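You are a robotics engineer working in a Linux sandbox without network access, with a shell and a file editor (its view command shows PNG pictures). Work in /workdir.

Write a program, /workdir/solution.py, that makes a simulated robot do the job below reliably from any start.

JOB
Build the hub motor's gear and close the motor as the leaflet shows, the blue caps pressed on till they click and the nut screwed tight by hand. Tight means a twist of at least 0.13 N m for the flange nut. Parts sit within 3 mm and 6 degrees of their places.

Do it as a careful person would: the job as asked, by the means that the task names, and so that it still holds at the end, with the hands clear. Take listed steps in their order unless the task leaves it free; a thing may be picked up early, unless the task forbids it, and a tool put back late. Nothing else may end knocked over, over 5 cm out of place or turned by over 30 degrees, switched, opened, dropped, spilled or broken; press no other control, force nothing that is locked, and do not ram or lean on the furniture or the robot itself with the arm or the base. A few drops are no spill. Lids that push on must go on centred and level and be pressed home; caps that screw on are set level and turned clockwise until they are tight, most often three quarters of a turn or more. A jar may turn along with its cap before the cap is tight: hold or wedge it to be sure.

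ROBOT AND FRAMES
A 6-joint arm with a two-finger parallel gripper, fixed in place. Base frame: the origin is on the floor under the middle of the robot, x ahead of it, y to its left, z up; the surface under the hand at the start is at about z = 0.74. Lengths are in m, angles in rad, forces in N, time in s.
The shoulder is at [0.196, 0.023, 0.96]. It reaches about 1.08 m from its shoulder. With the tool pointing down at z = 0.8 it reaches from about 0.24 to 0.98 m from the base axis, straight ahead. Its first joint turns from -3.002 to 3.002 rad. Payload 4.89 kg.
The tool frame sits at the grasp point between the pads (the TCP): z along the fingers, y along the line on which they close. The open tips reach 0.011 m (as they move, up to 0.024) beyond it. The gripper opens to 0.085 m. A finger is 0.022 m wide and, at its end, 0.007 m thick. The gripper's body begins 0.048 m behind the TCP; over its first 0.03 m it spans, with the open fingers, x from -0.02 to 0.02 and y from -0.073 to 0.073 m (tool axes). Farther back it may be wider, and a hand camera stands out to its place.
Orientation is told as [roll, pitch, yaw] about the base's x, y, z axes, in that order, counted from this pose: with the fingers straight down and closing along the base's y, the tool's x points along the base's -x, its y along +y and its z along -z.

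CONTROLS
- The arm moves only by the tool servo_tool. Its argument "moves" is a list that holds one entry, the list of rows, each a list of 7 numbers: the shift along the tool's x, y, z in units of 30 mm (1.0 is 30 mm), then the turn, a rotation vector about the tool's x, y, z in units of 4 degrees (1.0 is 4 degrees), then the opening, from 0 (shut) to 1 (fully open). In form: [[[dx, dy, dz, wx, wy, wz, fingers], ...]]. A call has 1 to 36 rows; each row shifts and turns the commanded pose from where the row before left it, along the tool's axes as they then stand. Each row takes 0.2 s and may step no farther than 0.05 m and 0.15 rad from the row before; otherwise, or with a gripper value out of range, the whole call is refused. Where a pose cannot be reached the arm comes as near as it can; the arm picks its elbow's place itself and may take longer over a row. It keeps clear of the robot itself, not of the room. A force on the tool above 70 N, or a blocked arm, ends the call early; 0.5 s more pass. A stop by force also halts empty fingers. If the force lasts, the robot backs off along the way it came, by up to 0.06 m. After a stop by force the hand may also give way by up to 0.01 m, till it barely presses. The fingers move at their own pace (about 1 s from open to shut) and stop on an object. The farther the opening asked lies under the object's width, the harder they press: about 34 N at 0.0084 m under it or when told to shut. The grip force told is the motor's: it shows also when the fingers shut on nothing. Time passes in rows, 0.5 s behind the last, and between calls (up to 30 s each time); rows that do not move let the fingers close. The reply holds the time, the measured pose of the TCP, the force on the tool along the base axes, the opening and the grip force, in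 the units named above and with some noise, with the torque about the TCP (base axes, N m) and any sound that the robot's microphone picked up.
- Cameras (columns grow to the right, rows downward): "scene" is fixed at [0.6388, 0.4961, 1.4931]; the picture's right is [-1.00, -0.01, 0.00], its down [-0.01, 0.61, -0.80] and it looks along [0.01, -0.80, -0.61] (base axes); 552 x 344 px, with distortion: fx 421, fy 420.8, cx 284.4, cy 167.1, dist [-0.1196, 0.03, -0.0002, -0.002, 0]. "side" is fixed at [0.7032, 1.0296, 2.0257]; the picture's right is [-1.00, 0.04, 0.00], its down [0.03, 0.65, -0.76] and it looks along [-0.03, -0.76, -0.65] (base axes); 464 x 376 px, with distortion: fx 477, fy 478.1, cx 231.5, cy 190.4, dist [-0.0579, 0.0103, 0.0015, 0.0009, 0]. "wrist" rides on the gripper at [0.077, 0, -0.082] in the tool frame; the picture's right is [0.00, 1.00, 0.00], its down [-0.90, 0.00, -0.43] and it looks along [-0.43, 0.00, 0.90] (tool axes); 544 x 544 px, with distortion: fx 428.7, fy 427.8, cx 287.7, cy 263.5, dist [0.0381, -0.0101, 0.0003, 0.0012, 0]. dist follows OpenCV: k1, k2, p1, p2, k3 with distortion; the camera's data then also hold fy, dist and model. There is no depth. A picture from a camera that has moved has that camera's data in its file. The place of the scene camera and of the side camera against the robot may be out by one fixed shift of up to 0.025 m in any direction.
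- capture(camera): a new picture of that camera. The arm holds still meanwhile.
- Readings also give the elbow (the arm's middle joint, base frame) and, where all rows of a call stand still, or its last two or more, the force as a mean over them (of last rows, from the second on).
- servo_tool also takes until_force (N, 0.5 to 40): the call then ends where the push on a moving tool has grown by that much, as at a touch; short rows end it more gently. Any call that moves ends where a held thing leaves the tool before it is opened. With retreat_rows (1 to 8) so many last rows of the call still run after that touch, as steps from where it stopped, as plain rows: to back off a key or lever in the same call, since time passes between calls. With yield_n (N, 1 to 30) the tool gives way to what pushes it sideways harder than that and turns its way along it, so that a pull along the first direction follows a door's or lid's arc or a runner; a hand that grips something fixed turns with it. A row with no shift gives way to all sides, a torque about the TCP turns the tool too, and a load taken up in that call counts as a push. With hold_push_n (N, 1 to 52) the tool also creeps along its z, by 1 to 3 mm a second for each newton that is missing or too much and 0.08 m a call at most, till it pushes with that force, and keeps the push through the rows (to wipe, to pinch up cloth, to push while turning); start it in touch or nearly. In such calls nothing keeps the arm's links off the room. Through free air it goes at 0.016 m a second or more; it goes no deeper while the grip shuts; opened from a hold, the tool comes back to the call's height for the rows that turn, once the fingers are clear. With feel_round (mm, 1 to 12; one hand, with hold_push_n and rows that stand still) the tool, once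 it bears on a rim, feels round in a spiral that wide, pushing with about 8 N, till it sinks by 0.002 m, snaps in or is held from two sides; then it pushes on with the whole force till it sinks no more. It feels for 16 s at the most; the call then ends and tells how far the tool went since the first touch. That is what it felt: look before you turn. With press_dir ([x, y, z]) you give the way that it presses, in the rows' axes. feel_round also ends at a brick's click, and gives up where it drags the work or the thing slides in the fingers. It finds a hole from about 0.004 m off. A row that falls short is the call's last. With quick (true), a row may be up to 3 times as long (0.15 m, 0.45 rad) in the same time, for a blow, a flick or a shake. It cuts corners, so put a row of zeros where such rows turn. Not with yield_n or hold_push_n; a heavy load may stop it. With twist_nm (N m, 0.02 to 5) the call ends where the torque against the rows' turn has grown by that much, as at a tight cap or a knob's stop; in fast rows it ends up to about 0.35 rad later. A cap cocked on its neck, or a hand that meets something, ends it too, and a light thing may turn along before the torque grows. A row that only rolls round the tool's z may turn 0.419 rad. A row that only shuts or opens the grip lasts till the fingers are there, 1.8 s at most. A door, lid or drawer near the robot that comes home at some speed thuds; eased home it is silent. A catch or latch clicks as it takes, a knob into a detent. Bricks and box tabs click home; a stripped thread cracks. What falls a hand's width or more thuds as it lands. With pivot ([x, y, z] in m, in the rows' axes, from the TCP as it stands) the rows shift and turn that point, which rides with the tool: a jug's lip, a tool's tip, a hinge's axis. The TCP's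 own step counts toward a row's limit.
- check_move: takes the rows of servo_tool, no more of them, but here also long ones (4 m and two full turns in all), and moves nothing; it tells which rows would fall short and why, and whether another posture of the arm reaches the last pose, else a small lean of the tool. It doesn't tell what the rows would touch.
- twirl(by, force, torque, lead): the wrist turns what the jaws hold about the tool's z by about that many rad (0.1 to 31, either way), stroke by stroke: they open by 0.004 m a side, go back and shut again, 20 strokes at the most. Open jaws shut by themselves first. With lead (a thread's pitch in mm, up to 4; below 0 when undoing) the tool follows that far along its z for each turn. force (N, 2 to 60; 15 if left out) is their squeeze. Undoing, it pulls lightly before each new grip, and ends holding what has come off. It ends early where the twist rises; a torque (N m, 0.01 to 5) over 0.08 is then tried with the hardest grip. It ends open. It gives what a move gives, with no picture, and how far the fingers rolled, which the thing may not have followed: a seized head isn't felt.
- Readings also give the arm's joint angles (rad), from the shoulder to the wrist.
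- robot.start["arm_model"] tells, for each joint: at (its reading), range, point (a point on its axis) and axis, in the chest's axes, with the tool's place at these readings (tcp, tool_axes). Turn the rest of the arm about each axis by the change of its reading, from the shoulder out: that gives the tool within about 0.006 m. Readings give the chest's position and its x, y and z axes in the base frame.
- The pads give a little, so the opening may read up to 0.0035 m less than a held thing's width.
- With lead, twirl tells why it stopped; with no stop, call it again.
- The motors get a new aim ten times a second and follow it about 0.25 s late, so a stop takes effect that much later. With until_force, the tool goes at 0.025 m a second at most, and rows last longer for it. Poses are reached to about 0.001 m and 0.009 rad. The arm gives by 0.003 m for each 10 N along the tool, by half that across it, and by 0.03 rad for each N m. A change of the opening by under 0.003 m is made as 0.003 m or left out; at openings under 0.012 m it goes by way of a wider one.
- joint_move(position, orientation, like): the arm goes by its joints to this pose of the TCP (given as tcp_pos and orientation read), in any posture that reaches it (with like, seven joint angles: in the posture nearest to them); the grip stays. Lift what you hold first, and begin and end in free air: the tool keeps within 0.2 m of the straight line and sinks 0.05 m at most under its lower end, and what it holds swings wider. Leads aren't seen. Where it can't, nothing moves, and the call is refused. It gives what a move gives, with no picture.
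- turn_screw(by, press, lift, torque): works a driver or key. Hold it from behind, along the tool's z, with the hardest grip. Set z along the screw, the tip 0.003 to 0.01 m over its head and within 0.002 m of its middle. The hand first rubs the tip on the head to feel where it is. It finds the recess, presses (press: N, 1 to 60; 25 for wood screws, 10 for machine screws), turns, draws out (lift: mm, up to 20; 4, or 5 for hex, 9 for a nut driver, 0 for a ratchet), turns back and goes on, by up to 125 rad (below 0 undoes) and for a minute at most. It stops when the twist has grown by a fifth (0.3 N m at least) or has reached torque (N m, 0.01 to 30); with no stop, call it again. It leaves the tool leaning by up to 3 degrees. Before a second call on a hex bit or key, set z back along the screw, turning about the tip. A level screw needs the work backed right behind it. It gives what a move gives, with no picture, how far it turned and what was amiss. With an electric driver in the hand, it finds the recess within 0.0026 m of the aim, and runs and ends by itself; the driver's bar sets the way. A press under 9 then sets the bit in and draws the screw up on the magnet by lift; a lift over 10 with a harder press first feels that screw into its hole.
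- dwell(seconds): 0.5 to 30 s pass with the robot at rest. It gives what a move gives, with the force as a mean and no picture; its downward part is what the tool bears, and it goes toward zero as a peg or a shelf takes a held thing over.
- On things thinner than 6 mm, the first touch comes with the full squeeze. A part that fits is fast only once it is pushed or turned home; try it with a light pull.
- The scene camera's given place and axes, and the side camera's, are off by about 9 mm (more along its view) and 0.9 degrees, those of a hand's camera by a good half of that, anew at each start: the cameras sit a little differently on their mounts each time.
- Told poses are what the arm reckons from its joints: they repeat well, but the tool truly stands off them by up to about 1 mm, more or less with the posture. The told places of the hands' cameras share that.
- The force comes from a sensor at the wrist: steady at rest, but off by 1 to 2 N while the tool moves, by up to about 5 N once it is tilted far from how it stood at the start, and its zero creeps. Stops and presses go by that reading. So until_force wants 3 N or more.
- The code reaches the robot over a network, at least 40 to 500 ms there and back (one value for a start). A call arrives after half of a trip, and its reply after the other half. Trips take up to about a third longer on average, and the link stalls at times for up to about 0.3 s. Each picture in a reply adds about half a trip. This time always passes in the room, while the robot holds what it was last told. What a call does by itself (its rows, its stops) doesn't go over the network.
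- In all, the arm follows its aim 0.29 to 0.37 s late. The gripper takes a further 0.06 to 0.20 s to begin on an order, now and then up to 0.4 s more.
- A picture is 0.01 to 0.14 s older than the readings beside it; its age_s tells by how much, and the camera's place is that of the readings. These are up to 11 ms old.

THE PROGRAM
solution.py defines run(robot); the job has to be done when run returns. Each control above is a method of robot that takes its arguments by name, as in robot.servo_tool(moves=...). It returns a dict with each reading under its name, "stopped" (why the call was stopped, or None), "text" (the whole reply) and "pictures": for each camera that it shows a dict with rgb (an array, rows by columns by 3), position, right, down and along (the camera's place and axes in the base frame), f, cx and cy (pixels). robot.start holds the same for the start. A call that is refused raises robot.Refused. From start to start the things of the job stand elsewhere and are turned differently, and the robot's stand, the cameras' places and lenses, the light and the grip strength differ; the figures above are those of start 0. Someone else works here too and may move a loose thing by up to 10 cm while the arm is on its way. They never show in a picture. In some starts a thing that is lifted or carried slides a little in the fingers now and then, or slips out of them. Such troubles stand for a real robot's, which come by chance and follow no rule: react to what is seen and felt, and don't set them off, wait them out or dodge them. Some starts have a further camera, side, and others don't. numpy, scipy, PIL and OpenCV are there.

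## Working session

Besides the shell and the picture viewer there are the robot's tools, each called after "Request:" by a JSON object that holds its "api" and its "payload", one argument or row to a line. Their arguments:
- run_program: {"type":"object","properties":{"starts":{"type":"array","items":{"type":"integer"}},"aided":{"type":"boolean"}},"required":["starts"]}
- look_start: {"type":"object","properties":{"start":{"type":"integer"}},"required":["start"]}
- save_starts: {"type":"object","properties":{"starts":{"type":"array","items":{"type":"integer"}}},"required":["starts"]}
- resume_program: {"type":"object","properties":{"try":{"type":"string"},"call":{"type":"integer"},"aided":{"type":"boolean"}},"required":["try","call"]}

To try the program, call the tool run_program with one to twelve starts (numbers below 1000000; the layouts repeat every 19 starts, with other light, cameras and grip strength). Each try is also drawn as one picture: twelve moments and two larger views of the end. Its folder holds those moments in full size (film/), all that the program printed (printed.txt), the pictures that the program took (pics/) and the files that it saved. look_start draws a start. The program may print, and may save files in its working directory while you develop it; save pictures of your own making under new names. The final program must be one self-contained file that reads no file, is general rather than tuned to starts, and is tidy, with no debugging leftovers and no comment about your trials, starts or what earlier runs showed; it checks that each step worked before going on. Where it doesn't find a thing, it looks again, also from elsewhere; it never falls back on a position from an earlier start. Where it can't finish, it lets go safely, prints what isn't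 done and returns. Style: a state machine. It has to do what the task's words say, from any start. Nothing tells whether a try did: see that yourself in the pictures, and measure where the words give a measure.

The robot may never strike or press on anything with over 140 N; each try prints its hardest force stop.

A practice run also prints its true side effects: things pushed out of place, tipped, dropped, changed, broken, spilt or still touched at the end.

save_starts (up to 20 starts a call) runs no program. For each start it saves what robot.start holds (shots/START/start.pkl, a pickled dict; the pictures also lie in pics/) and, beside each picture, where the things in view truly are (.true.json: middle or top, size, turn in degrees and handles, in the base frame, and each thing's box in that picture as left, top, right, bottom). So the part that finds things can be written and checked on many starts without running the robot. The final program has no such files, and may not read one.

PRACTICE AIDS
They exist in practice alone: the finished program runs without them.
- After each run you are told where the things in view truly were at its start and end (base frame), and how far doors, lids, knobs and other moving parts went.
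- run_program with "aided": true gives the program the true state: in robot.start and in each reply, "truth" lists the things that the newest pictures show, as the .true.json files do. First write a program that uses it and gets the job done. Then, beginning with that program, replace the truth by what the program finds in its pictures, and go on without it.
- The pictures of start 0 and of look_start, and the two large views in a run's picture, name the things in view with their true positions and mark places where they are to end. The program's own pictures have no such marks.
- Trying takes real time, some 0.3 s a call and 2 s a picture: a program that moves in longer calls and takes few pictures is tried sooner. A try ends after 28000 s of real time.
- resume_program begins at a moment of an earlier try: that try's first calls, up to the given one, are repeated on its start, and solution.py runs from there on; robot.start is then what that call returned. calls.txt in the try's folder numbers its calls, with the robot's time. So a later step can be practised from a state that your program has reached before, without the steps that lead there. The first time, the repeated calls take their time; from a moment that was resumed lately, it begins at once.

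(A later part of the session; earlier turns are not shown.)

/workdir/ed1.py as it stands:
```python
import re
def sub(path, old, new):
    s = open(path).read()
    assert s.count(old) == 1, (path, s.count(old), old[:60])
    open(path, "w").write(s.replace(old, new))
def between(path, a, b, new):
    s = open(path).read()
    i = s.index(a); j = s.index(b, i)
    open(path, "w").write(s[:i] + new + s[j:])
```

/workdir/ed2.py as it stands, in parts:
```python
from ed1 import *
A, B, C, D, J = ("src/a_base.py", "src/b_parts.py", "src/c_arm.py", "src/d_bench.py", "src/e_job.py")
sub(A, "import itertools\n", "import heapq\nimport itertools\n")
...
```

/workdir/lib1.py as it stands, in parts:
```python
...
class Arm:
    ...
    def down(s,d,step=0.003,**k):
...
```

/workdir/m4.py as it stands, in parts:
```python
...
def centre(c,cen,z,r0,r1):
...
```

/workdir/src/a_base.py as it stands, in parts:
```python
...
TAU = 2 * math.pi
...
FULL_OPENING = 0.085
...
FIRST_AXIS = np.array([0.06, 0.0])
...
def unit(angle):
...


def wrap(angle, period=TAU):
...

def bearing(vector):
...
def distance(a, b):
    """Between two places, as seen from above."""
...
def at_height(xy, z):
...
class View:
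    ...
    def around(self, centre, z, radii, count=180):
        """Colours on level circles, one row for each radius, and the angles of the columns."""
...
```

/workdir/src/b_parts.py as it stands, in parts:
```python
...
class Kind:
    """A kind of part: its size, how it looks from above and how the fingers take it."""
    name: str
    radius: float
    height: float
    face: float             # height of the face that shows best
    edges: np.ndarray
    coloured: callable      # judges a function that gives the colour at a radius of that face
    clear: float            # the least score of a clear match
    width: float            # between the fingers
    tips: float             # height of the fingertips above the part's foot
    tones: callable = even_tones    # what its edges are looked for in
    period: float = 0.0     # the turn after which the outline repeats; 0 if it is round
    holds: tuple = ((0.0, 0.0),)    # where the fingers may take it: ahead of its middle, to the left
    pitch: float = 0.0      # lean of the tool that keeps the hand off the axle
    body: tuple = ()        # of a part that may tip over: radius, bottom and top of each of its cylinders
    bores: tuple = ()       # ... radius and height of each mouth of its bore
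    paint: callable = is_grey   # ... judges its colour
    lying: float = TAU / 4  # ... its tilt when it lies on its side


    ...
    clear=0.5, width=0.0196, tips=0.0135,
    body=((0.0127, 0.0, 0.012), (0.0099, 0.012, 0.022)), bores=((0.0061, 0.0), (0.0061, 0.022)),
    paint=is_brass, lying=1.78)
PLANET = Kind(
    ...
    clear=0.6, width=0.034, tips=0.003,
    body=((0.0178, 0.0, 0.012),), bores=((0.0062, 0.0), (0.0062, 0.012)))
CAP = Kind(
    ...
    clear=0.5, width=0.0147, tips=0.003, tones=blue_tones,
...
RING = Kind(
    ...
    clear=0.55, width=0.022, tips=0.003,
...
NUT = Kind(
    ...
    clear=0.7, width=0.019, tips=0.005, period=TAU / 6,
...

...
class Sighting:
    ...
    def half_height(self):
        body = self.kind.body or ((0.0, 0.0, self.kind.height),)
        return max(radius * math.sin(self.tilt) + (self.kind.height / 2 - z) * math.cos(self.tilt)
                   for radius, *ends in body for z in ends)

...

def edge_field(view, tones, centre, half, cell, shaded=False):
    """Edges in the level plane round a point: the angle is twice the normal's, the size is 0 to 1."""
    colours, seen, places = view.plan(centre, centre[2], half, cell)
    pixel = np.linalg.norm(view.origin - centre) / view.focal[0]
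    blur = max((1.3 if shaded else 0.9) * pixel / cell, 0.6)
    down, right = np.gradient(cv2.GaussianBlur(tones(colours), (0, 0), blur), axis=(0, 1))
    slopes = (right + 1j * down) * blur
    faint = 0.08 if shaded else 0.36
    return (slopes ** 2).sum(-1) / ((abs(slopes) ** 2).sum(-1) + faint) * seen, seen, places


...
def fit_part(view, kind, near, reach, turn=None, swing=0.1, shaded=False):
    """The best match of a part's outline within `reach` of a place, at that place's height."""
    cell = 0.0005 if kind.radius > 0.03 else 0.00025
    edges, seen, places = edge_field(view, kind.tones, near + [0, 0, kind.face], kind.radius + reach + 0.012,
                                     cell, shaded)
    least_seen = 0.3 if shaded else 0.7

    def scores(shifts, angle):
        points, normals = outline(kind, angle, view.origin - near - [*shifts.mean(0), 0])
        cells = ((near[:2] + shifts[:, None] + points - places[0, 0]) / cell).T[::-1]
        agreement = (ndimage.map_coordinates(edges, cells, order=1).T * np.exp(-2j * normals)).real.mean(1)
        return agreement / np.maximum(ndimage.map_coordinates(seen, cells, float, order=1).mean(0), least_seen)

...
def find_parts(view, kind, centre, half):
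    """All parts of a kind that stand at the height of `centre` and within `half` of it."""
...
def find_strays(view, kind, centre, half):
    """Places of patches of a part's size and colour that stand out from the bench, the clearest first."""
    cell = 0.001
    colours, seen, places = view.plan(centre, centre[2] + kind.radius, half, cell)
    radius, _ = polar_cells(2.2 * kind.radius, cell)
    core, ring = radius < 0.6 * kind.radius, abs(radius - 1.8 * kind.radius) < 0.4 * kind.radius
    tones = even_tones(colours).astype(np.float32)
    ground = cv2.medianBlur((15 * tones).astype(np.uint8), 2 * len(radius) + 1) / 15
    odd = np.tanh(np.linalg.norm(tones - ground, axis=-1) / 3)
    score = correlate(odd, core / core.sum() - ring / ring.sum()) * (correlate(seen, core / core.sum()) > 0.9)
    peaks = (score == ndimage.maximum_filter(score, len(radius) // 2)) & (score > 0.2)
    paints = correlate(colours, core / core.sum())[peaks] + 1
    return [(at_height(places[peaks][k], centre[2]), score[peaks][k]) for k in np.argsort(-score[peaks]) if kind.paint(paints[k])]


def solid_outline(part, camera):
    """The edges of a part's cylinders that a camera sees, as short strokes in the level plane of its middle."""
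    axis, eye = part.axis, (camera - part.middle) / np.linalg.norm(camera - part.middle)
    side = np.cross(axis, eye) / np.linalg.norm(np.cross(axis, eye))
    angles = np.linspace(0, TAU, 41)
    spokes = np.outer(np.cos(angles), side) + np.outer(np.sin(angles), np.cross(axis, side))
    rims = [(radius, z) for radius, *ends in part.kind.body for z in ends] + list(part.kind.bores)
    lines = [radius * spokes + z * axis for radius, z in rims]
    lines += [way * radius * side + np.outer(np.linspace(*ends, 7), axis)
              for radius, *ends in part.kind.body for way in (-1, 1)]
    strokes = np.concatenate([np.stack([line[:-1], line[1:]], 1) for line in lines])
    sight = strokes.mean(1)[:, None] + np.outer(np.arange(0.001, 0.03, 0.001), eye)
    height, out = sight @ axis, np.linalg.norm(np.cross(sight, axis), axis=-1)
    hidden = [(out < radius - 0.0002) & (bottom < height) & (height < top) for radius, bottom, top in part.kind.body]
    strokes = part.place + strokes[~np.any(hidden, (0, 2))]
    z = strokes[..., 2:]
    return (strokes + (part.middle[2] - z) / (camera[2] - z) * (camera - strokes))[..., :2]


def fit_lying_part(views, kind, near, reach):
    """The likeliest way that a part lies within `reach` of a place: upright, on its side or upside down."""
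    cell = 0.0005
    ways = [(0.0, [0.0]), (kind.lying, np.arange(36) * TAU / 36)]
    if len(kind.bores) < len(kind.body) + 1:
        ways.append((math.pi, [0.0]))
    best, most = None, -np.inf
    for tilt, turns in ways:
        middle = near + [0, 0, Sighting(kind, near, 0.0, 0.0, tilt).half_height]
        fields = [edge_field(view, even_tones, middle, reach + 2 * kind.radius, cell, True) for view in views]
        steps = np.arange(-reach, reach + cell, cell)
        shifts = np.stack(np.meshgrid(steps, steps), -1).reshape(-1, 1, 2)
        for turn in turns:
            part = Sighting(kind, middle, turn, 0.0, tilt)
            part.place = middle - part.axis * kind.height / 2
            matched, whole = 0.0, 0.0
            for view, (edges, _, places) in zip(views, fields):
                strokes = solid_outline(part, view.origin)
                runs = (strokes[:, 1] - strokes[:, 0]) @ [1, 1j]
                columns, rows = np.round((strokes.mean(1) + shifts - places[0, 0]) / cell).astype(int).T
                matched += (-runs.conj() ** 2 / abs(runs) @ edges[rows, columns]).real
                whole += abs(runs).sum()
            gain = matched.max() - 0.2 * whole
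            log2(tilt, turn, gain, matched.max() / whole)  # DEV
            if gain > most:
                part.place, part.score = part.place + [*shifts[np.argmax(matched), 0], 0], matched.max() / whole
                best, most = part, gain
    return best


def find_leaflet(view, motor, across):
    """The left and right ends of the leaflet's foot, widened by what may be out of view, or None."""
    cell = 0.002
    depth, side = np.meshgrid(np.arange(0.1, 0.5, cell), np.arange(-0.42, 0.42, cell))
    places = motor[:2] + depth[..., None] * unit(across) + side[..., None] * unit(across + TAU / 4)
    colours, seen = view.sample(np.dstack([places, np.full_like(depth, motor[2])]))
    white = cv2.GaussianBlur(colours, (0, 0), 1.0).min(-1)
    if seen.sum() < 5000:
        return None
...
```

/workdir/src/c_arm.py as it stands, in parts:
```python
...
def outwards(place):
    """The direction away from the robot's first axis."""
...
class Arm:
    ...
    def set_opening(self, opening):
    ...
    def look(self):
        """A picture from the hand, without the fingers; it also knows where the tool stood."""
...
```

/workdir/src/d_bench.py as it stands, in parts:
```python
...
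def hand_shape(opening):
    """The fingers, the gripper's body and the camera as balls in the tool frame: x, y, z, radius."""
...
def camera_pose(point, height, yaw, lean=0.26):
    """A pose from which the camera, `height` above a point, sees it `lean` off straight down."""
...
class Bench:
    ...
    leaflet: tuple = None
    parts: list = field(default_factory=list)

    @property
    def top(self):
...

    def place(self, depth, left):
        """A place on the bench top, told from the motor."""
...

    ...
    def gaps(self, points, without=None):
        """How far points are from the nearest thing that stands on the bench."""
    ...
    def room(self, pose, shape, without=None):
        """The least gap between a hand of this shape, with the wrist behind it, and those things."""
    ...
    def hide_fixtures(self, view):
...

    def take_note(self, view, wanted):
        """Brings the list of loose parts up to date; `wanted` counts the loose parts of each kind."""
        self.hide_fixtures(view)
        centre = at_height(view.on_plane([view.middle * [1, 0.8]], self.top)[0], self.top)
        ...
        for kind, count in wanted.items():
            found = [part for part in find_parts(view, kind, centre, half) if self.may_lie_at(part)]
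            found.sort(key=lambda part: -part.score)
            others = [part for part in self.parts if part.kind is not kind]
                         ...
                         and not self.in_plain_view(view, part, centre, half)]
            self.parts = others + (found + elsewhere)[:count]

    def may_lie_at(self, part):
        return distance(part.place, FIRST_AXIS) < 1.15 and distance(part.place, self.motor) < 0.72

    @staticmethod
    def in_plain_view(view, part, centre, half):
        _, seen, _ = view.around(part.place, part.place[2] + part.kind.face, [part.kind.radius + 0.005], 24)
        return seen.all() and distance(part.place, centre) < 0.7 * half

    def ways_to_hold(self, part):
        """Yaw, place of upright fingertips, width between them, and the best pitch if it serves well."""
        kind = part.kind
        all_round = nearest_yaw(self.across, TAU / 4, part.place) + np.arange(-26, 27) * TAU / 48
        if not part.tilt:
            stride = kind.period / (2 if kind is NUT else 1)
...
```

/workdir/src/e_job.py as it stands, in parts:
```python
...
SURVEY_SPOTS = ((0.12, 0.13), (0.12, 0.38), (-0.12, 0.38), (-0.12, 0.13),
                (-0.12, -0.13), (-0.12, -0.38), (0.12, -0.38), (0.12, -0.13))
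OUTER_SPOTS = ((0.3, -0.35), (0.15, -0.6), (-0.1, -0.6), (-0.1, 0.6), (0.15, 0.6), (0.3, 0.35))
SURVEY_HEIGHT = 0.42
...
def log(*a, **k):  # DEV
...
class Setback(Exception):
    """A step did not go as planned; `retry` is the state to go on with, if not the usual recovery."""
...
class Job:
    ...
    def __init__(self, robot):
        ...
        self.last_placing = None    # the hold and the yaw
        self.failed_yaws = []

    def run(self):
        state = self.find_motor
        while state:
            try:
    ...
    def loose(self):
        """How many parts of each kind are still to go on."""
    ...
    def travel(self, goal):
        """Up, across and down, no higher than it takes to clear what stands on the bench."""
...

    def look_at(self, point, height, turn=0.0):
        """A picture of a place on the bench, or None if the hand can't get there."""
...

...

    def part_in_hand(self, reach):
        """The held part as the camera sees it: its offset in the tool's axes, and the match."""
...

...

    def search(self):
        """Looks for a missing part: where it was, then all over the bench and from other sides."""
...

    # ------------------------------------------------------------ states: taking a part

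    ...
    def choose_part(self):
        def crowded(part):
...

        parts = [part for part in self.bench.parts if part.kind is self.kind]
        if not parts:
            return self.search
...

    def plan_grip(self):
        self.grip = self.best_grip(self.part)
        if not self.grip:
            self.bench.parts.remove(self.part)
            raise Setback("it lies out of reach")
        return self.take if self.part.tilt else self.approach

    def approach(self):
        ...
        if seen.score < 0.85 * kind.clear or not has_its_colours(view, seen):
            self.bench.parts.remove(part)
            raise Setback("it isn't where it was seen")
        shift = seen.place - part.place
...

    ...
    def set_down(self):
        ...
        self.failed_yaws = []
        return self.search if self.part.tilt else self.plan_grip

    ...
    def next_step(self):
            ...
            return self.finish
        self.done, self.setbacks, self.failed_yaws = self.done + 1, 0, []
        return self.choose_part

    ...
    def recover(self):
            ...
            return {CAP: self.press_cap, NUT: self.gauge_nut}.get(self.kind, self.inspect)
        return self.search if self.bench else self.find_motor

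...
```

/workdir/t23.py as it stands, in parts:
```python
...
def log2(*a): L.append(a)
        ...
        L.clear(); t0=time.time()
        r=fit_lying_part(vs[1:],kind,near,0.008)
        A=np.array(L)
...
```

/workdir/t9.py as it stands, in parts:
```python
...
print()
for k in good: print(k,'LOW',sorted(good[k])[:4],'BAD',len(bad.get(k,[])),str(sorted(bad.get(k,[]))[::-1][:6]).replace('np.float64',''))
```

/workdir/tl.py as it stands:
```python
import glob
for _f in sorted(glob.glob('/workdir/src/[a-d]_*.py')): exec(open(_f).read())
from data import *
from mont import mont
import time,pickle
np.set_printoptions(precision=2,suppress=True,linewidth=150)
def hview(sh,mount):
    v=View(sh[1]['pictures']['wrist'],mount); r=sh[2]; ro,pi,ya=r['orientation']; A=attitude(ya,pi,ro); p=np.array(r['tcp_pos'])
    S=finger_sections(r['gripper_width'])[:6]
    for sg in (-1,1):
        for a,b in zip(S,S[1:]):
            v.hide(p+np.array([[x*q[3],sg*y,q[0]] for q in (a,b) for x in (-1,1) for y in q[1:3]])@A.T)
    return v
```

View /workdir/v/a.png

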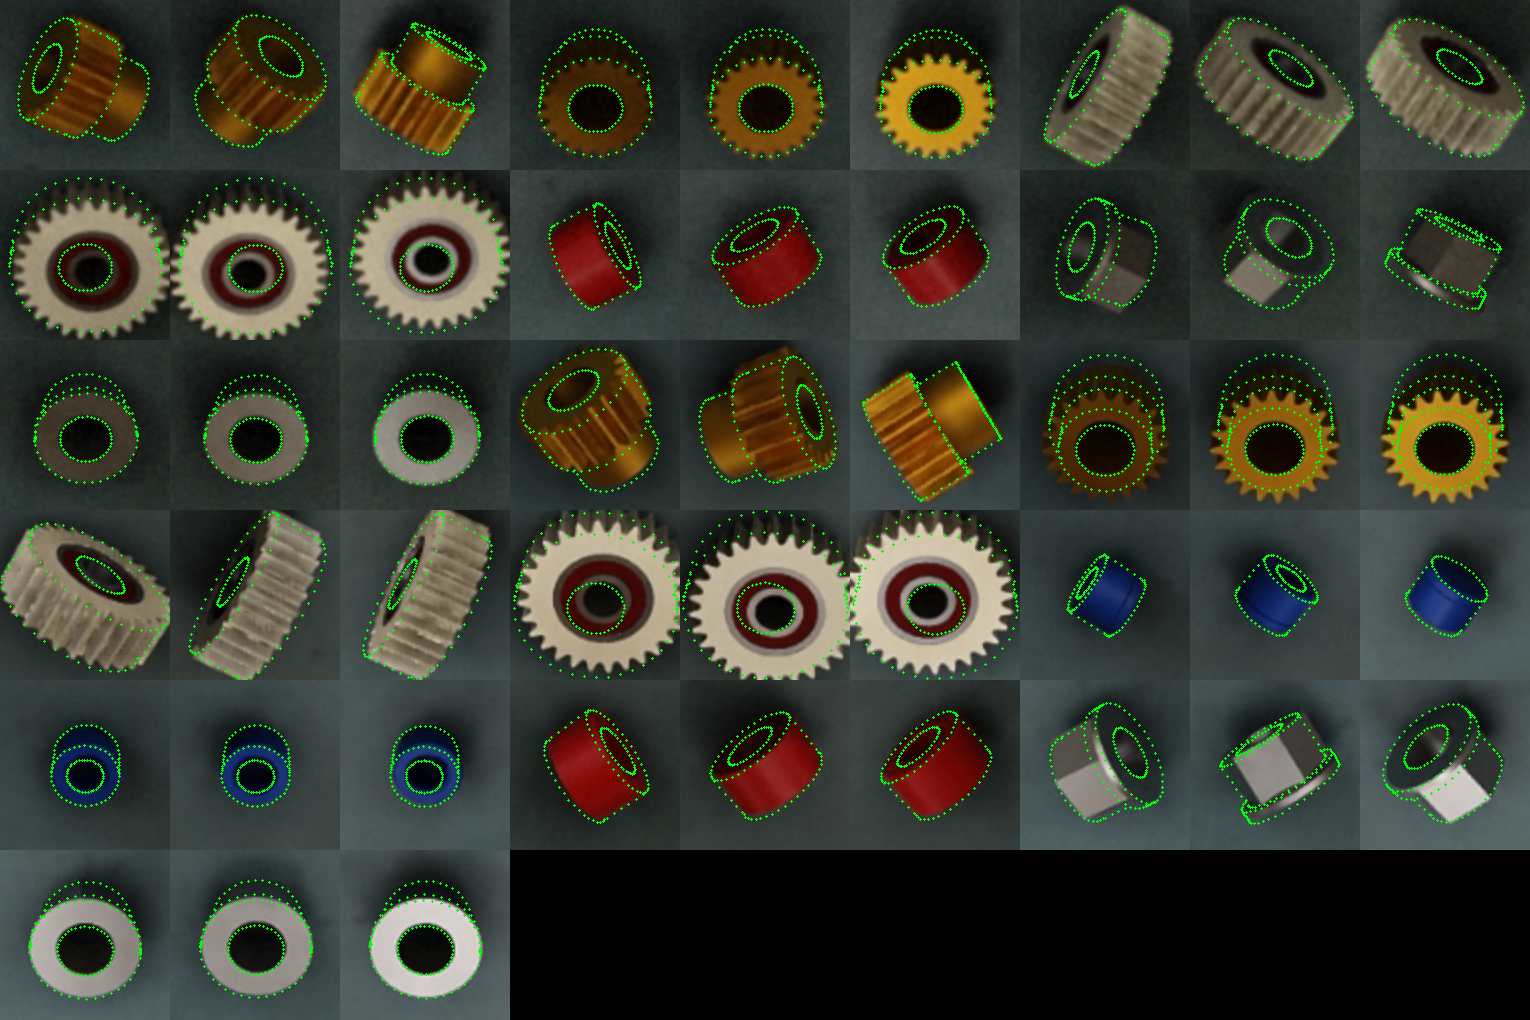

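```bash
cd /workdir && python3 - <<'E'
from ed1 import *
p='src/b_parts.py'
between(p,'def solid_outline(','def find_leaflet(','''def solid_outline(part, camera):
    """The edges of a part's body that a camera sees, as short strokes in the level plane of its middle."""
    kind, axis, eye = part.kind, part.axis, (camera - part.middle) / np.linalg.norm(camera - part.middle)
    level = at_height(unit(part.turn + TAU / 4), 0)
    spokes = np.array([level, np.cross(axis, level)])
    grazing = bearing(spokes @ eye) + np.array([-1, 1]) * TAU / 4

    def rim(radius, z, sides, angles=np.linspace(0, TAU, 37)):
        out = radius / np.cos(wrap(angles - TAU / 2 / sides, TAU / sides)) if sides else radius
        return (out * np.array([np.cos(angles), np.sin(angles)])).T @ spokes + z * axis

    lines = [rim(radius, z, 0) for radius, z in kind.bores]
    for radius, bottom, top, sides in kind.body:
        angles = np.arange(sides) * TAU / sides if sides else grazing
        lines += [rim(radius, bottom, sides), rim(radius, top, sides)]
        lines += list(np.linspace(rim(radius, bottom, sides, angles), rim(radius, top, sides, angles), 7, axis=1))
    strokes = np.concatenate([np.stack([line[:-1], line[1:]], 1) for line in lines])
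    sight = strokes.mean(1)[:, None] + np.outer(np.arange(0.001, 0.03, 0.001), eye)
    height, out = sight @ axis, np.linalg.norm(sight @ spokes.T, axis=-1)
    hidden = [(out < radius - 0.0002) & (bottom < height) & (height < top) for radius, bottom, top, _ in kind.body]
    strokes = part.place + strokes[~np.any(hidden, (0, 2))]
    z = strokes[..., 2:]
    return (strokes + (part.middle[2] - z) / (camera[2] - z) * (camera - strokes))[..., :2]


def fit_lying_part(views, kind, near, reach):
    """The likeliest way that a part lies within `reach` of a place: upright, on its side or upside down."""
    cell = 0.0005
    steps = np.arange(-reach, reach + cell, cell)
    shifts = np.stack(np.meshgrid(steps, steps), -1).reshape(-1, 1, 2)
    best, most = None, -np.inf
    for tilt in kind.tilts:
        middle = near + [0, 0, Sighting(kind, near, 0.0, 0.0, tilt).half_height]
        fields = [edge_field(view, even_tones, middle, reach + 2 * kind.radius, cell, BLUR[kind.name], FA) for view in views]
        for turn in np.arange(36) * TAU / 36:
            part = Sighting(kind, middle, turn, 0.0, tilt)
            part.place = middle - part.axis * kind.height / 2
            matched, whole = 0.0, 0.0
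            for view, (edges, _, places) in zip(views, fields):
                strokes = solid_outline(part, view.origin)
                runs = (strokes[:, 1] - strokes[:, 0]) @ [1, 1j]
                columns, rows = np.round((strokes.mean(1) + shifts - places[0, 0]) / cell).astype(int).T
                matched += (-runs.conj() ** 2 / abs(runs) @ edges[rows, columns]).real
                whole += abs(runs).sum()
            gain = matched.max() - 0.25 * whole
            log2(tilt, turn, gain, matched.max() / whole)  # DEV
            if gain > most:
                part.place, part.score = part.place + [*shifts[np.argmax(matched), 0], 0], matched.max() / whole
                best, most = part, gain
    return best


''')
sub(p,'''def edge_field(view, tones, centre, half, cell, shaded=False):''','''def edge_field(view, tones, centre, half, cell, blur=0.9, faint=0.36):''')
sub(p,'''    blur = max((1.3 if shaded else 0.9) * pixel / cell, 0.6)''','''    blur = max(blur * pixel / cell, 0.6)''')
sub(p,'''    faint = 0.08 if shaded else 0.36
''','')
sub(p,'''                                     cell, shaded)''','''                                     cell, *((1.3, 0.08) if shaded else ()))''')
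sub(p,'''    lying: float = TAU / 4  # ... its tilt when it lies on its side
''','''    tilts: tuple = (0.0,)   # ... the tilts at which it can come to rest and that differ
''')
sub(p,'radius, bottom and top of each of its cylinders','radius, bottom, top and number of flats of each section')
sub(p,'body=((0.0127, 0.0, 0.012), (0.0099, 0.012, 0.022))','body=((0.0119, 0.0, 0.012, 0), (0.0099, 0.012, 0.022, 0))')
sub(p,'paint=is_brass, lying=1.78)','paint=is_brass, tilts=(0.0, 1.78, math.pi))')
sub(p,'body=((0.0178, 0.0, 0.012),), bores=((0.0062, 0.0), (0.0062, 0.012)))','body=((0.0172, 0.0, 0.012, 0),), bores=((0.0092, 0.0), (0.0092, 0.012)), tilts=(0.0, TAU / 4))')
sub(p,'body=((0.0074, 0.0, 0.0105),), bores=((0.004, 0.0),), paint=is_blue)','body=((0.0074, 0.0, 0.0105, 0),), bores=((0.004, 0.0),), paint=is_blue, tilts=(0.0, TAU / 4, math.pi))')
sub(p,'body=((0.011, 0.0, 0.012),), bores=((0.0061, 0.0), (0.0061, 0.012)), paint=is_red)','body=((0.011, 0.0, 0.012, 0),), bores=((0.0061, 0.0), (0.0061, 0.012)), paint=is_red, tilts=(0.0, TAU / 4))')
sub(p,'body=((0.012, 0.0, 0.003), (0.0103, 0.003, 0.014)), bores=((0.006, 0.0), (0.006, 0.014)), lying=1.78)','''body=((0.012, 0.0, 0.002, 0), (0.0095, 0.002, 0.014, 6)), bores=((0.006, 0.0), (0.006, 0.014)),
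    tilts=(0.0, 1.78, math.pi))''')
sub(p,'''self.kind.body or ((0.0, 0.0, self.kind.height),)''','''self.kind.body or ((0.0, 0.0, self.kind.height, 0),)''')
sub(p,'for radius, *ends in body for z in ends)','for radius, *ends, _ in body for z in ends)')
E
sed -i 's/kind.lying/kind.tilts[1]/; s/^L=\[\]/L=[]; import os; b=float(os.environ["B"]); g=float(os.environ["G"]); FA=float(os.environ["FA"]); BLUR={"sun gear":g,"planet gear":g,"pin cap":b,"axle spacer":b,"flange nut":b}/' t23.py
for c in "1.3 2.0 0.08" "1.8 2.6 0.15"; do set -- $c; B=$1 G=$2 FA=$3 python3 t23.py runs/021_start0 runs/021_start5 2>&1 | sed 's/np.float64//g; s/np.float32//g' | cut -d'|' -f2 | tr -d '()'; echo; done
```

```text
 [ 1.  -0.5  0.1] tilt 1.78 dturn 1 0.6 {0.0: 40, 0.3, 1.8: 200, 0.6, 3.1: 48, 0.33} flip 46 1.1
 [ 0.  -1.5  0.1] tilt 3.14 dturn 140 0.7 {0.0: 225, 0.54, 1.8: 62, 0.36, 3.1: 272, 0.7} flip 55 1.1
 [0.5 0.  0.3] tilt 1.57 dturn -180 0.68 {0.0: 43, 0.31, 1.6: 252, 0.68} flip 252 0.6
 [ 3.  0. -2.] tilt 0.0 dturn -30 0.73 {0.0: 350, 0.73, 1.6: 51, 0.34} flip 51 0.6
 [-2. -8.  3.] tilt 1.57 dturn 176 0.71 {0.0: 100, 0.46, 1.6: 184, 0.71} flip 184 0.6
 [ 7.  11.5  2.7] tilt 1.78 dturn -4 0.25 {0.0: -66, 0.17, 1.8: 3, 0.25, 3.1: -32, 0.2} flip -44 1.2
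 [ 5.   4.5 -1. ] tilt 3.14 dturn -160 0.78 {0.0: 97, 0.37, 1.8: 11, 0.27, 3.1: 333, 0.78} flip -1 1.2
 [-1.   1.  -0.6] tilt 1.78 dturn 0 0.6 {0.0: 25, 0.28, 1.8: 200, 0.6, 3.1: 39, 0.31} flip 18 1.1
 [-2.5 -1.  -0.6] tilt 3.14 dturn 70 0.65 {0.0: 215, 0.53, 1.8: 65, 0.36, 3.1: 242, 0.65} flip 38 1.1
 [-0.5  0.  -0.4] tilt 1.57 dturn -4 0.59 {0.0: 38, 0.3, 1.6: 198, 0.59} flip 198 0.6
 [ 1.  -1.  -0.6] tilt 0.0 dturn 60 0.63 {0.0: 277, 0.63, 1.6: 51, 0.34} flip 51 0.6
 [-1.   0.  -0.2] tilt 1.57 dturn -2 0.73 {0.0: 86, 0.59, 1.6: 128, 0.73, 3.1: 95, 0.54} flip 114 0.7
 [-1.5  0.5 -0.3] tilt 3.14 dturn 10 0.84 {0.0: 149, 0.84, 1.6: 45, 0.43, 3.1: 196, 0.84} flip 43 0.7
 [-0.5 -0.5 -0.6] tilt 1.57 dturn -175 0.71 {0.0: 90, 0.44, 1.6: 182, 0.71} flip 182 0.5
 [-1.   2.  -0.8] tilt 1.78 dturn 1 0.55 {0.0: 24, 0.28, 1.8: 185, 0.55, 3.1: 12, 0.27} flip 4 1.1
 [ 0.  2. -1.] tilt 3.14 dturn -150 0.82 {0.0: 141, 0.42, 1.8: 9, 0.26, 3.1: 360, 0.82} flip -6 1.2

 [ 1.  -0.5  0.1] tilt 1.78 dturn 1 0.6 {0.0: 38, 0.3, 1.8: 200, 0.6, 3.1: 52, 0.33} flip 53 1.1
 [0.5 0.  0.1] tilt 3.14 dturn -50 0.78 {0.0: 279, 0.61, 1.8: 66, 0.36, 3.1: 320, 0.78} flip 59 1.0
 [ 1.  -0.5  0.3] tilt 1.57 dturn -180 0.72 {0.0: 28, 0.29, 1.6: 272, 0.72} flip 272 0.5
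 [ 3.   0.5 -2. ] tilt 0.0 dturn 70 0.87 {0.0: 445, 0.87, 1.6: 69, 0.37} flip 69 0.5
 [-2. -8.  3.] tilt 1.57 dturn -174 0.71 {0.0: 111, 0.48, 1.6: 186, 0.71} flip 186 0.5
 [ 7.  10.   2.7] tilt 1.78 dturn -14 0.25 {0.0: -60, 0.18, 1.8: 2, 0.25, 3.1: -31, 0.2} flip -60 1.2
 [ 5.   4.5 -1. ] tilt 3.14 dturn -160 0.77 {0.0: 121, 0.4, 1.8: 21, 0.28, 3.1: 326, 0.77} flip 4 1.2
 [-1.   0.5 -0.6] tilt 1.78 dturn 0 0.61 {0.0: 28, 0.29, 1.8: 206, 0.61, 3.1: 41, 0.32} flip 25 1.0
 [-2.5 -0.5 -0.6] tilt 3.14 dturn 20 0.76 {0.0: 285, 0.62, 1.8: 72, 0.37, 3.1: 309, 0.76} flip 60 1.0
 [-1.   0.  -0.4] tilt 1.57 dturn 6 0.6 {0.0: 29, 0.29, 1.6: 204, 0.6} flip 204 0.5
 [ 0.   0.5 -0.6] tilt 0.0 dturn 80 0.82 {0.0: 415, 0.82, 1.6: 56, 0.34} flip 56 0.5
 [-1.   0.  -0.2] tilt 1.57 dturn -2 0.72 {0.0: 89, 0.6, 1.6: 123, 0.72, 3.1: 98, 0.54} flip 109 0.6
 [-1.5  0.5 -0.3] tilt 3.14 dturn 10 0.83 {0.0: 141, 0.81, 1.6: 44, 0.42, 3.1: 190, 0.83} flip 37 0.6
 [-0.5 -0.5 -0.6] tilt 1.57 dturn -175 0.7 {0.0: 101, 0.46, 1.6: 180, 0.7} flip 180 0.5
 [-1.   2.  -0.8] tilt 1.78 dturn 1 0.52 {0.0: 31, 0.29, 1.8: 170, 0.52, 3.1: 8, 0.26} flip 17 1.1
 [-0.5  1.5 -1. ] tilt 3.14 dturn -100 0.81 {0.0: 162, 0.45, 1.8: 22, 0.29, 3.1: 353, 0.81} flip 7 1.1
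```

```bash
cd /workdir && sed -i 's/0.25 \* whole/0.4 * whole/' src/b_parts.py && sed -i 's/kind,near,0.008/kind,near,0.012/' t23.py && for c in "1.5 2.0 0.03" ; do set -- $c; B=$1 G=$2 FA=$3 python3 t23.py runs/021_start0 runs/021_start5 2>&1 | sed 's/np.float64//g; s/np.float32//g' | cut -d'|' -f2 | tr -d '()'; echo; done; python3 -c "
import cv2,numpy as np
a=cv2.imread('v/a.png'); b=np.vstack([a[170:340,1020:],a[680:850,1020:]]); cv2.imwrite('v/b.png',cv2.resize(np.clip(b*1.8,0,255).astype('uint8'),None,fx=2,fy=2))"
```

```text
 [ 1.  -0.5  0.1] tilt 1.78 dturn 1 0.63 {0.0: -49, 0.34, 1.8: 131, 0.63, 3.1: -20, 0.37} flip -23 2.3
 [ 0.  -1.5  0.1] tilt 3.14 dturn -150 0.74 {0.0: 159, 0.61, 1.8: -7, 0.39, 3.1: 204, 0.74} flip -13 2.6
 [ 0.5 -0.5  0.3] tilt 1.57 dturn -180 0.71 {0.0: -20, 0.37, 1.6: 178, 0.71} flip 178 1.3
 [ 3.5  0.  -2. ] tilt 0.0 dturn -30 0.76 {0.0: 257, 0.76, 1.6: -27, 0.35} flip -27 1.3
 [-2. -8.  3.] tilt 1.57 dturn -174 0.76 {0.0: 61, 0.53, 1.6: 145, 0.76} flip 145 1.2
 [ 9.  10.5  2.7] tilt 1.78 dturn -4 0.56 {0.0: -114, 0.26, 1.8: 102, 0.56, 3.1: -80, 0.27} flip -113 2.5
 [ 5.   4.5 -1. ] tilt 3.14 dturn -40 0.8 {0.0: 45, 0.45, 1.8: -63, 0.3, 3.1: 253, 0.8} flip -79 2.4
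 [-0.5 -1.  -0.6] tilt 1.78 dturn 0 0.63 {0.0: -70, 0.31, 1.8: 130, 0.63, 3.1: -37, 0.34} flip -43 2.2
 [-2.5 -1.  -0.6] tilt 3.14 dturn 70 0.68 {0.0: 142, 0.58, 1.8: -2, 0.4, 3.1: 173, 0.68} flip -28 2.2
 [-0.5  0.  -0.4] tilt 1.57 dturn -4 0.62 {0.0: -18, 0.38, 1.6: 124, 0.62} flip 124 1.0
 [-3.  -1.  -0.6] tilt 0.0 dturn 30 0.66 {0.0: 188, 0.66, 1.6: -16, 0.37} flip -16 1.1
 [-1.   0.  -0.2] tilt 1.57 dturn -2 0.78 {0.0: 70, 0.68, 1.6: 101, 0.78, 3.1: 73, 0.62} flip 90 1.3
 [-1.5  0.5 -0.3] tilt 3.14 dturn 60 0.89 {0.0: 124, 0.89, 1.6: 20, 0.48, 3.1: 162, 0.89} flip 14 1.2
 [-0.5 -0.5 -0.6] tilt 1.57 dturn -175 0.75 {0.0: 58, 0.52, 1.6: 141, 0.75} flip 141 1.0
 [-1.   2.  -0.8] tilt 1.78 dturn 1 0.6 {0.0: -32, 0.36, 1.8: 122, 0.6, 3.1: -39, 0.34} flip -16 2.3
 [ 0.  2. -1.] tilt 3.14 dturn -150 0.84 {0.0: 80, 0.5, 1.8: -51, 0.32, 3.1: 280, 0.84} flip -59 2.4
```

View /workdir/v/b.png

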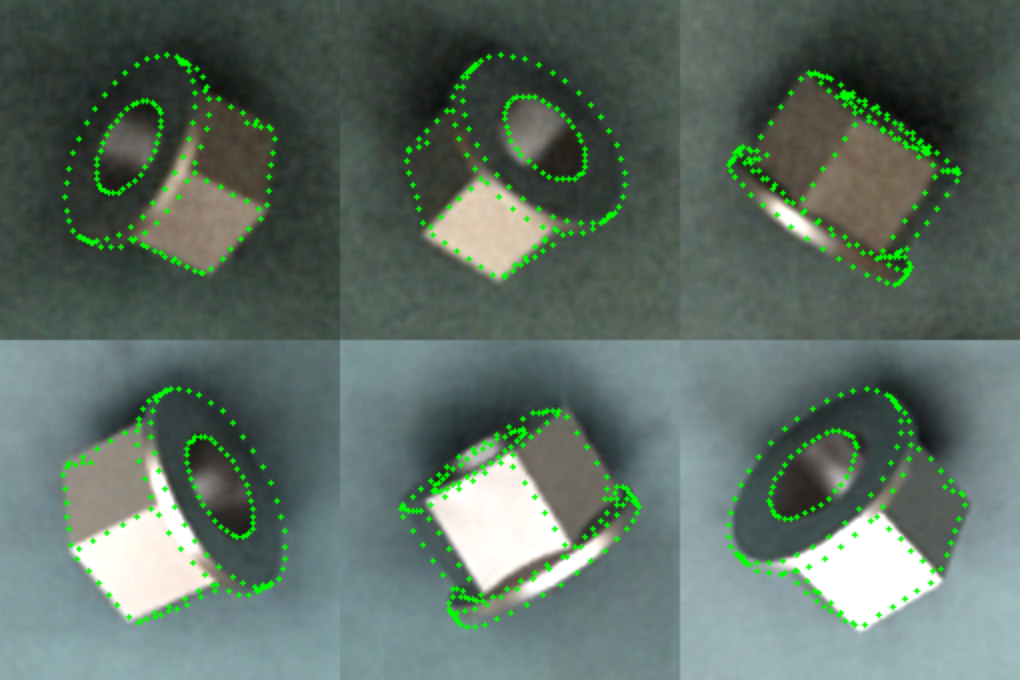

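```bash
cd /workdir && python3 - <<'E'
from ed1 import *
p='src/b_parts.py'
sub(p,'''        fields = [edge_field(view, even_tones, middle, reach + 2 * kind.radius, cell, BLUR[kind.name], FA) for view in views]
''','''        fields = [edge_field(view, even_tones, middle, reach + 2 * kind.radius + 0.005, cell, 1.8, 0.03)
                  for view in views]
''')
sub(p,'''            log2(tilt, turn, gain, matched.max() / whole)  # DEV
''','')
sub(p,'''    return [(at_height(places[peaks][k], centre[2]), score[peaks][k]) for k in np.argsort(-score[peaks]) if kind.paint(paints[k])]
''','''    return [at_height(places[peaks][k], centre[2]) for k in np.argsort(-score[peaks]) if kind.paint(paints[k])]
''')
p='src/d_bench.py'
sub(p,'''    parts: list = field(default_factory=list)
''','''    parts: list = field(default_factory=list)
    ruled_out: list = field(default_factory=list)   # places where a close look showed no part
''')
sub(p,'''    def take_note(self, view, wanted):
        """Brings the list of loose parts up to date; `wanted` counts the loose parts of each kind."""
''','''    def take_note(self, view, wanted, missing=None):
        """Updates the loose parts; `wanted` counts them by kind, and the `missing` kind may have tipped over."""
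''')
sub(p,'''            found = [part for part in find_parts(view, kind, centre, half) if self.may_lie_at(part)]
''','''            found = [part for part in find_parts(view, kind, centre, half) if self.within_bounds(part.place)]
''')
sub(p,'''            self.parts = others + (found + elsewhere)[:count]

    def may_lie_at(self, part):
        return distance(part.place, FIRST_AXIS) < 1.15 and distance(part.place, self.motor) < 0.72
''','''            self.parts = others + (found + elsewhere)[:count]
        if missing and missing.body and len(self.of_kind(missing)) < wanted[missing]:
            self.parts += [Sighting(missing, place, 0.0, 0.0) for place in find_strays(view, missing, centre, half)
                           if self.within_bounds(place) and self.unexplained(place)]

    def of_kind(self, kind):
        return [part for part in self.parts if part.kind is kind]

    def within_bounds(self, place):
        return distance(place, FIRST_AXIS) < 1.15 and distance(place, self.motor) < 0.72

    def unexplained(self, place):
        return (self.gaps(place + [0, 0, 0.003]) > 0.003
                and all(distance(place, other) > 0.012 for other in self.ruled_out))
''')
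p='src/e_job.py'
sub(p,'''        self.failed_yaws = []

    def run''','''        self.failed_yaws = []
        self.missed = None          # the kind that was last searched for
        self.looks = None           # what is left of this step's search

    def run''')
between(p,'    def look_at(','    def part_in_hand','''    def look_at(self, point, height, turn=0.0, lean=0.26):
        """A picture of a place on the bench, or None if the hand can't get there."""
        shape = hand_shape(self.arm.opening)
        for rise in (0.0, 0.06, 0.12):
            pose = camera_pose(point, height + rise, outwards(point) + turn, lean)
            if pose and self.bench.room(pose, shape) > 0.025:
                self.travel(pose)
                return self.arm.look()
        return None

    def scan(self, point, height, turn=0.0):
        view = self.look_at(point, height, turn)
        if view:
            self.bench.take_note(view, self.loose(), self.missed)

''')
between(p,'    def search(self):','    # ------------------------------------------------------------ states: taking','''    def begin_search(self):
        """Plans the looks for a missing part: under the hand, where it was, then all over the bench."""
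        bench = self.bench
        self.looks = [(at_height(self.arm.position, bench.top), 0.32)]
        if self.part:
            self.looks.append((self.part.place, 0.32))
            bench.parts.remove(self.part)
        for turn, spots in ((0.0, SURVEY_SPOTS + OUTER_SPOTS), (1.3, SURVEY_SPOTS), (-1.3, SURVEY_SPOTS)):
            self.looks += [(bench.place(*spot), SURVEY_HEIGHT - 0.04 * abs(turn), turn) for spot in spots]
        self.part, self.missed, bench.ruled_out = None, self.kind, []
        self.arm.set_opening(FULL_OPENING)
        return self.search

    def search(self):
        if not self.looks:
            print(f"The {self.kind.name} wasn't found.")
            return self.give_up
        self.scan(*self.looks.pop(0))
        log("  search", [(p.place.round(3), round(p.score, 2)) for p in self.bench.of_kind(self.kind)])  # DEV
        return self.choose_part

    def examine(self):
        """Looks from three sides at a part that may have tipped over, or be no part at all."""
        bench, middle, views = self.bench, self.part.middle, []
        self.arm.asked_opening = FULL_OPENING
        for turn in (0.0, 1.6, -1.6, -0.8, 0.8, 2.3, -2.3):
            view = self.look_at(middle, 0.17, turn, lean=0.5) if len(views) < 3 else None
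            if view:
                bench.hide_fixtures(view)
                if view.around(middle, middle[2], [self.kind.radius])[1].mean() > 0.8:
                    views.append(view)
        bench.parts.remove(self.part)
        self.part = fit_lying_part(views, self.kind, at_height(middle, bench.top), 0.012) if views else None
        log("  examine", len(views), self.part and (self.part.middle.round(3), round(self.part.tilt, 2), round(self.part.turn, 2), round(self.part.score, 2)))  # DEV
        if self.part and self.part.score > 0.47:
            bench.parts.append(self.part)
            return self.plan_grip
        self.part = None
        bench.ruled_out.append(middle)
        return self.choose_part

''')
between(p,'''        parts = [part for part in self.bench.parts if part.kind is self.kind]
        if not parts:''','    def plan_grip','''        parts = self.bench.of_kind(self.kind)
        if not parts:
            return self.begin_search if self.looks is None else self.search
        found = [part for part in parts if part.score] or parts[:1]
        self.part = min(found, key=lambda part: (crowded(part), distance(part.place, self.arm.position)))
        return self.examine if self.kind is self.missed and self.kind.body else self.plan_grip

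''')
sub(p,'''            self.bench.parts.remove(self.part)
            raise Setback("it lies out of reach")''','''            raise Setback("it lies out of reach")''')
sub(p,'''            self.bench.parts.remove(part)
            raise Setback("it isn't where it was seen")''','''            raise Setback("it isn't where it was seen")''')
sub(p,'return self.search if self.part.tilt else self.plan_grip','return self.begin_search if self.part.tilt else self.plan_grip')
sub(p,'return self.search if self.bench else self.find_motor','return self.begin_search if self.bench else self.find_motor')
sub(p,'''        self.done, self.setbacks, self.failed_yaws = self.done + 1, 0, []
''','''        self.done, self.setbacks, self.failed_yaws, self.looks = self.done + 1, 0, [], None
''')
E
grep -h -A1 'ring gear hover' runs/018_start{67,71,75,74}/log.txt | head -0; for s in 67 71 74 75; do echo $s; sed -n '/ring gear hover/,/motor cover hover/p' runs/018_start$s/log.txt | grep -v 'hover\|put aside\|!!' | cut -c1-170; done
```

```text
67
  grip [ -2.1 -51.3  29.9] [-1.9 -0.8 -0.7] 0.76 0.0091
  above [-3.7 -0.8 -1.2] 0.45 0.0 0.0091
  grip [ -2.4 -51.4  30. ] [-1.5 -0.3 -0.5] 0.72 0.0091
  above [-4.  -1.3 -1.4] 0.45 0.0 0.0091
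  grip [ -2.4 -51.3  28.9] [-1.4 -0.5 -0.5] 0.73 0.0096
  above [0.1 0.1 0.1] 0.67 -0.0 0.0096
  entry [36.12 -0.  ] short [ 0.27 -0.06  0.9 ] [-1.5, 0.0, -2.5] 
  seated [ 0.83 -0.56] 0.6 0.781
71
  grip [-1.9 51.3 29.6] [-0.7 -0.1 -0.3] 0.83 0.0092
  above [-2.4  0.8 -0.9] 0.57 0.0 0.0096
  grip [ -2.2 -51.4  29.6] [-0.2 -0.5 -0.1] 0.82 0.0092
  above [-0.5  0.1 -0.2] 0.78 0.0 0.0092
  entry [35.04  0.59] short [-0.1   0.24  0.61] [0.6, -0.3, -4.6] 
  seated [-0.14 -0.97] 0.6 0.784
74
  grip [ -1.6 -51.4  29.4] [-2.7 -1.3 -1. ] 0.77 0.0091
  above [-0.1  0.2  0.3] 0.75 0.0 0.0091
  entry [35.86  0.45] short [-0.39 -0.02  0.86] [-0.2, -0.2, -1.8] 
  seated [ 2.36 -1.11] 0.61 0.793
  grip [ -3.9 -51.4  29.2] [-0.6 -1.2 -0.2] 0.61 0.0091
  above [0.2 0.  0.1] 0.73 0.0 0.0091
  entry [35.31  0.68] short [-0.19  0.87 -0.05] [0.0, 0.1, -2.2] 
  seated [ 2.5  -0.28] 0.62 0.793
  grip [ -4.5 -51.3  28.6] [-0.3 -1.1 -0.1] 0.62 0.0091
  above [-0.1 -0.  -0. ] 0.73 0.0 0.0091
  entry [36.24 -0.42] short [ 0.84  0.53 -0.17] [0.0, -0.6, -1.3] 
  seated [2.08 1.11] 0.62 0.793
  grip [ -4.1 -51.4  28. ] [ 0.1 -1.5  0. ] 0.62 0.0091
  above [-0.3  0.3 -0.1] 0.76 -0.0 0.0091
  entry [35.84  0.37] short [0.   0.   0.26] [0.1, -0.1, -2.6] 
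  seated [ 2.08 -0.14] 0.6 0.793
75
  grip [-2.3 51.3 30.2] [-2.2 -0.6 -0.8] 0.86 0.0091
  above [-1.2  0.7 -0.2] 0.63 0.0 0.0095
  grip [ -1.9 -51.4  29.9] [-1.  -0.8 -0.4] 0.82 0.0091
  above [-2.  -0.7 -0.7] 0.47 -0.0 0.0095
  grip [ -2.7 -51.3  29.9] [-0.6 -0.7 -0.2] 0.8 0.0091
  above [-2.1 -1.1 -0.8] 0.47 -0.0 0.0095
  grip [ -2.1 -51.4  29.5] [-1.4 -1.  -0.5] 0.78 0.0091
  above [-2.1 -0.8 -0.7] 0.47 -0.0 0.0095
  grip [ -1.7 -51.3  30.3] [-2.1 -0.8 -0.8] 0.8 0.0091
  above [-2.1 -0.9 -0.5] 0.47 -0.0 0.0095
  grip [ -2.4 -51.4  30.3] [-1.3 -0.8 -0.5] 0.78 0.0091
  above [-2.4 -1.  -0.8] 0.46 -0.0 0.0095
  grip [ -2.  -51.3  29.8] [-1.7 -0.7 -0.6] 0.78 0.0091
  above [-1.9 -1.3 -0.6] 0.48 -0.0 0.0095
  grip [ -1.9 -51.4  28.9] [-1.6 -0.9 -0.6] 0.79 0.0091
  above [0.1 0.5 0.1] 0.71 0.0 0.0091
  entry [35.16  0.61] short [ 0.88 -0.15  0.36] [0.6, 0.3, -2.4] 
  seated [ 0.   -1.39] 0.6 0.787
```

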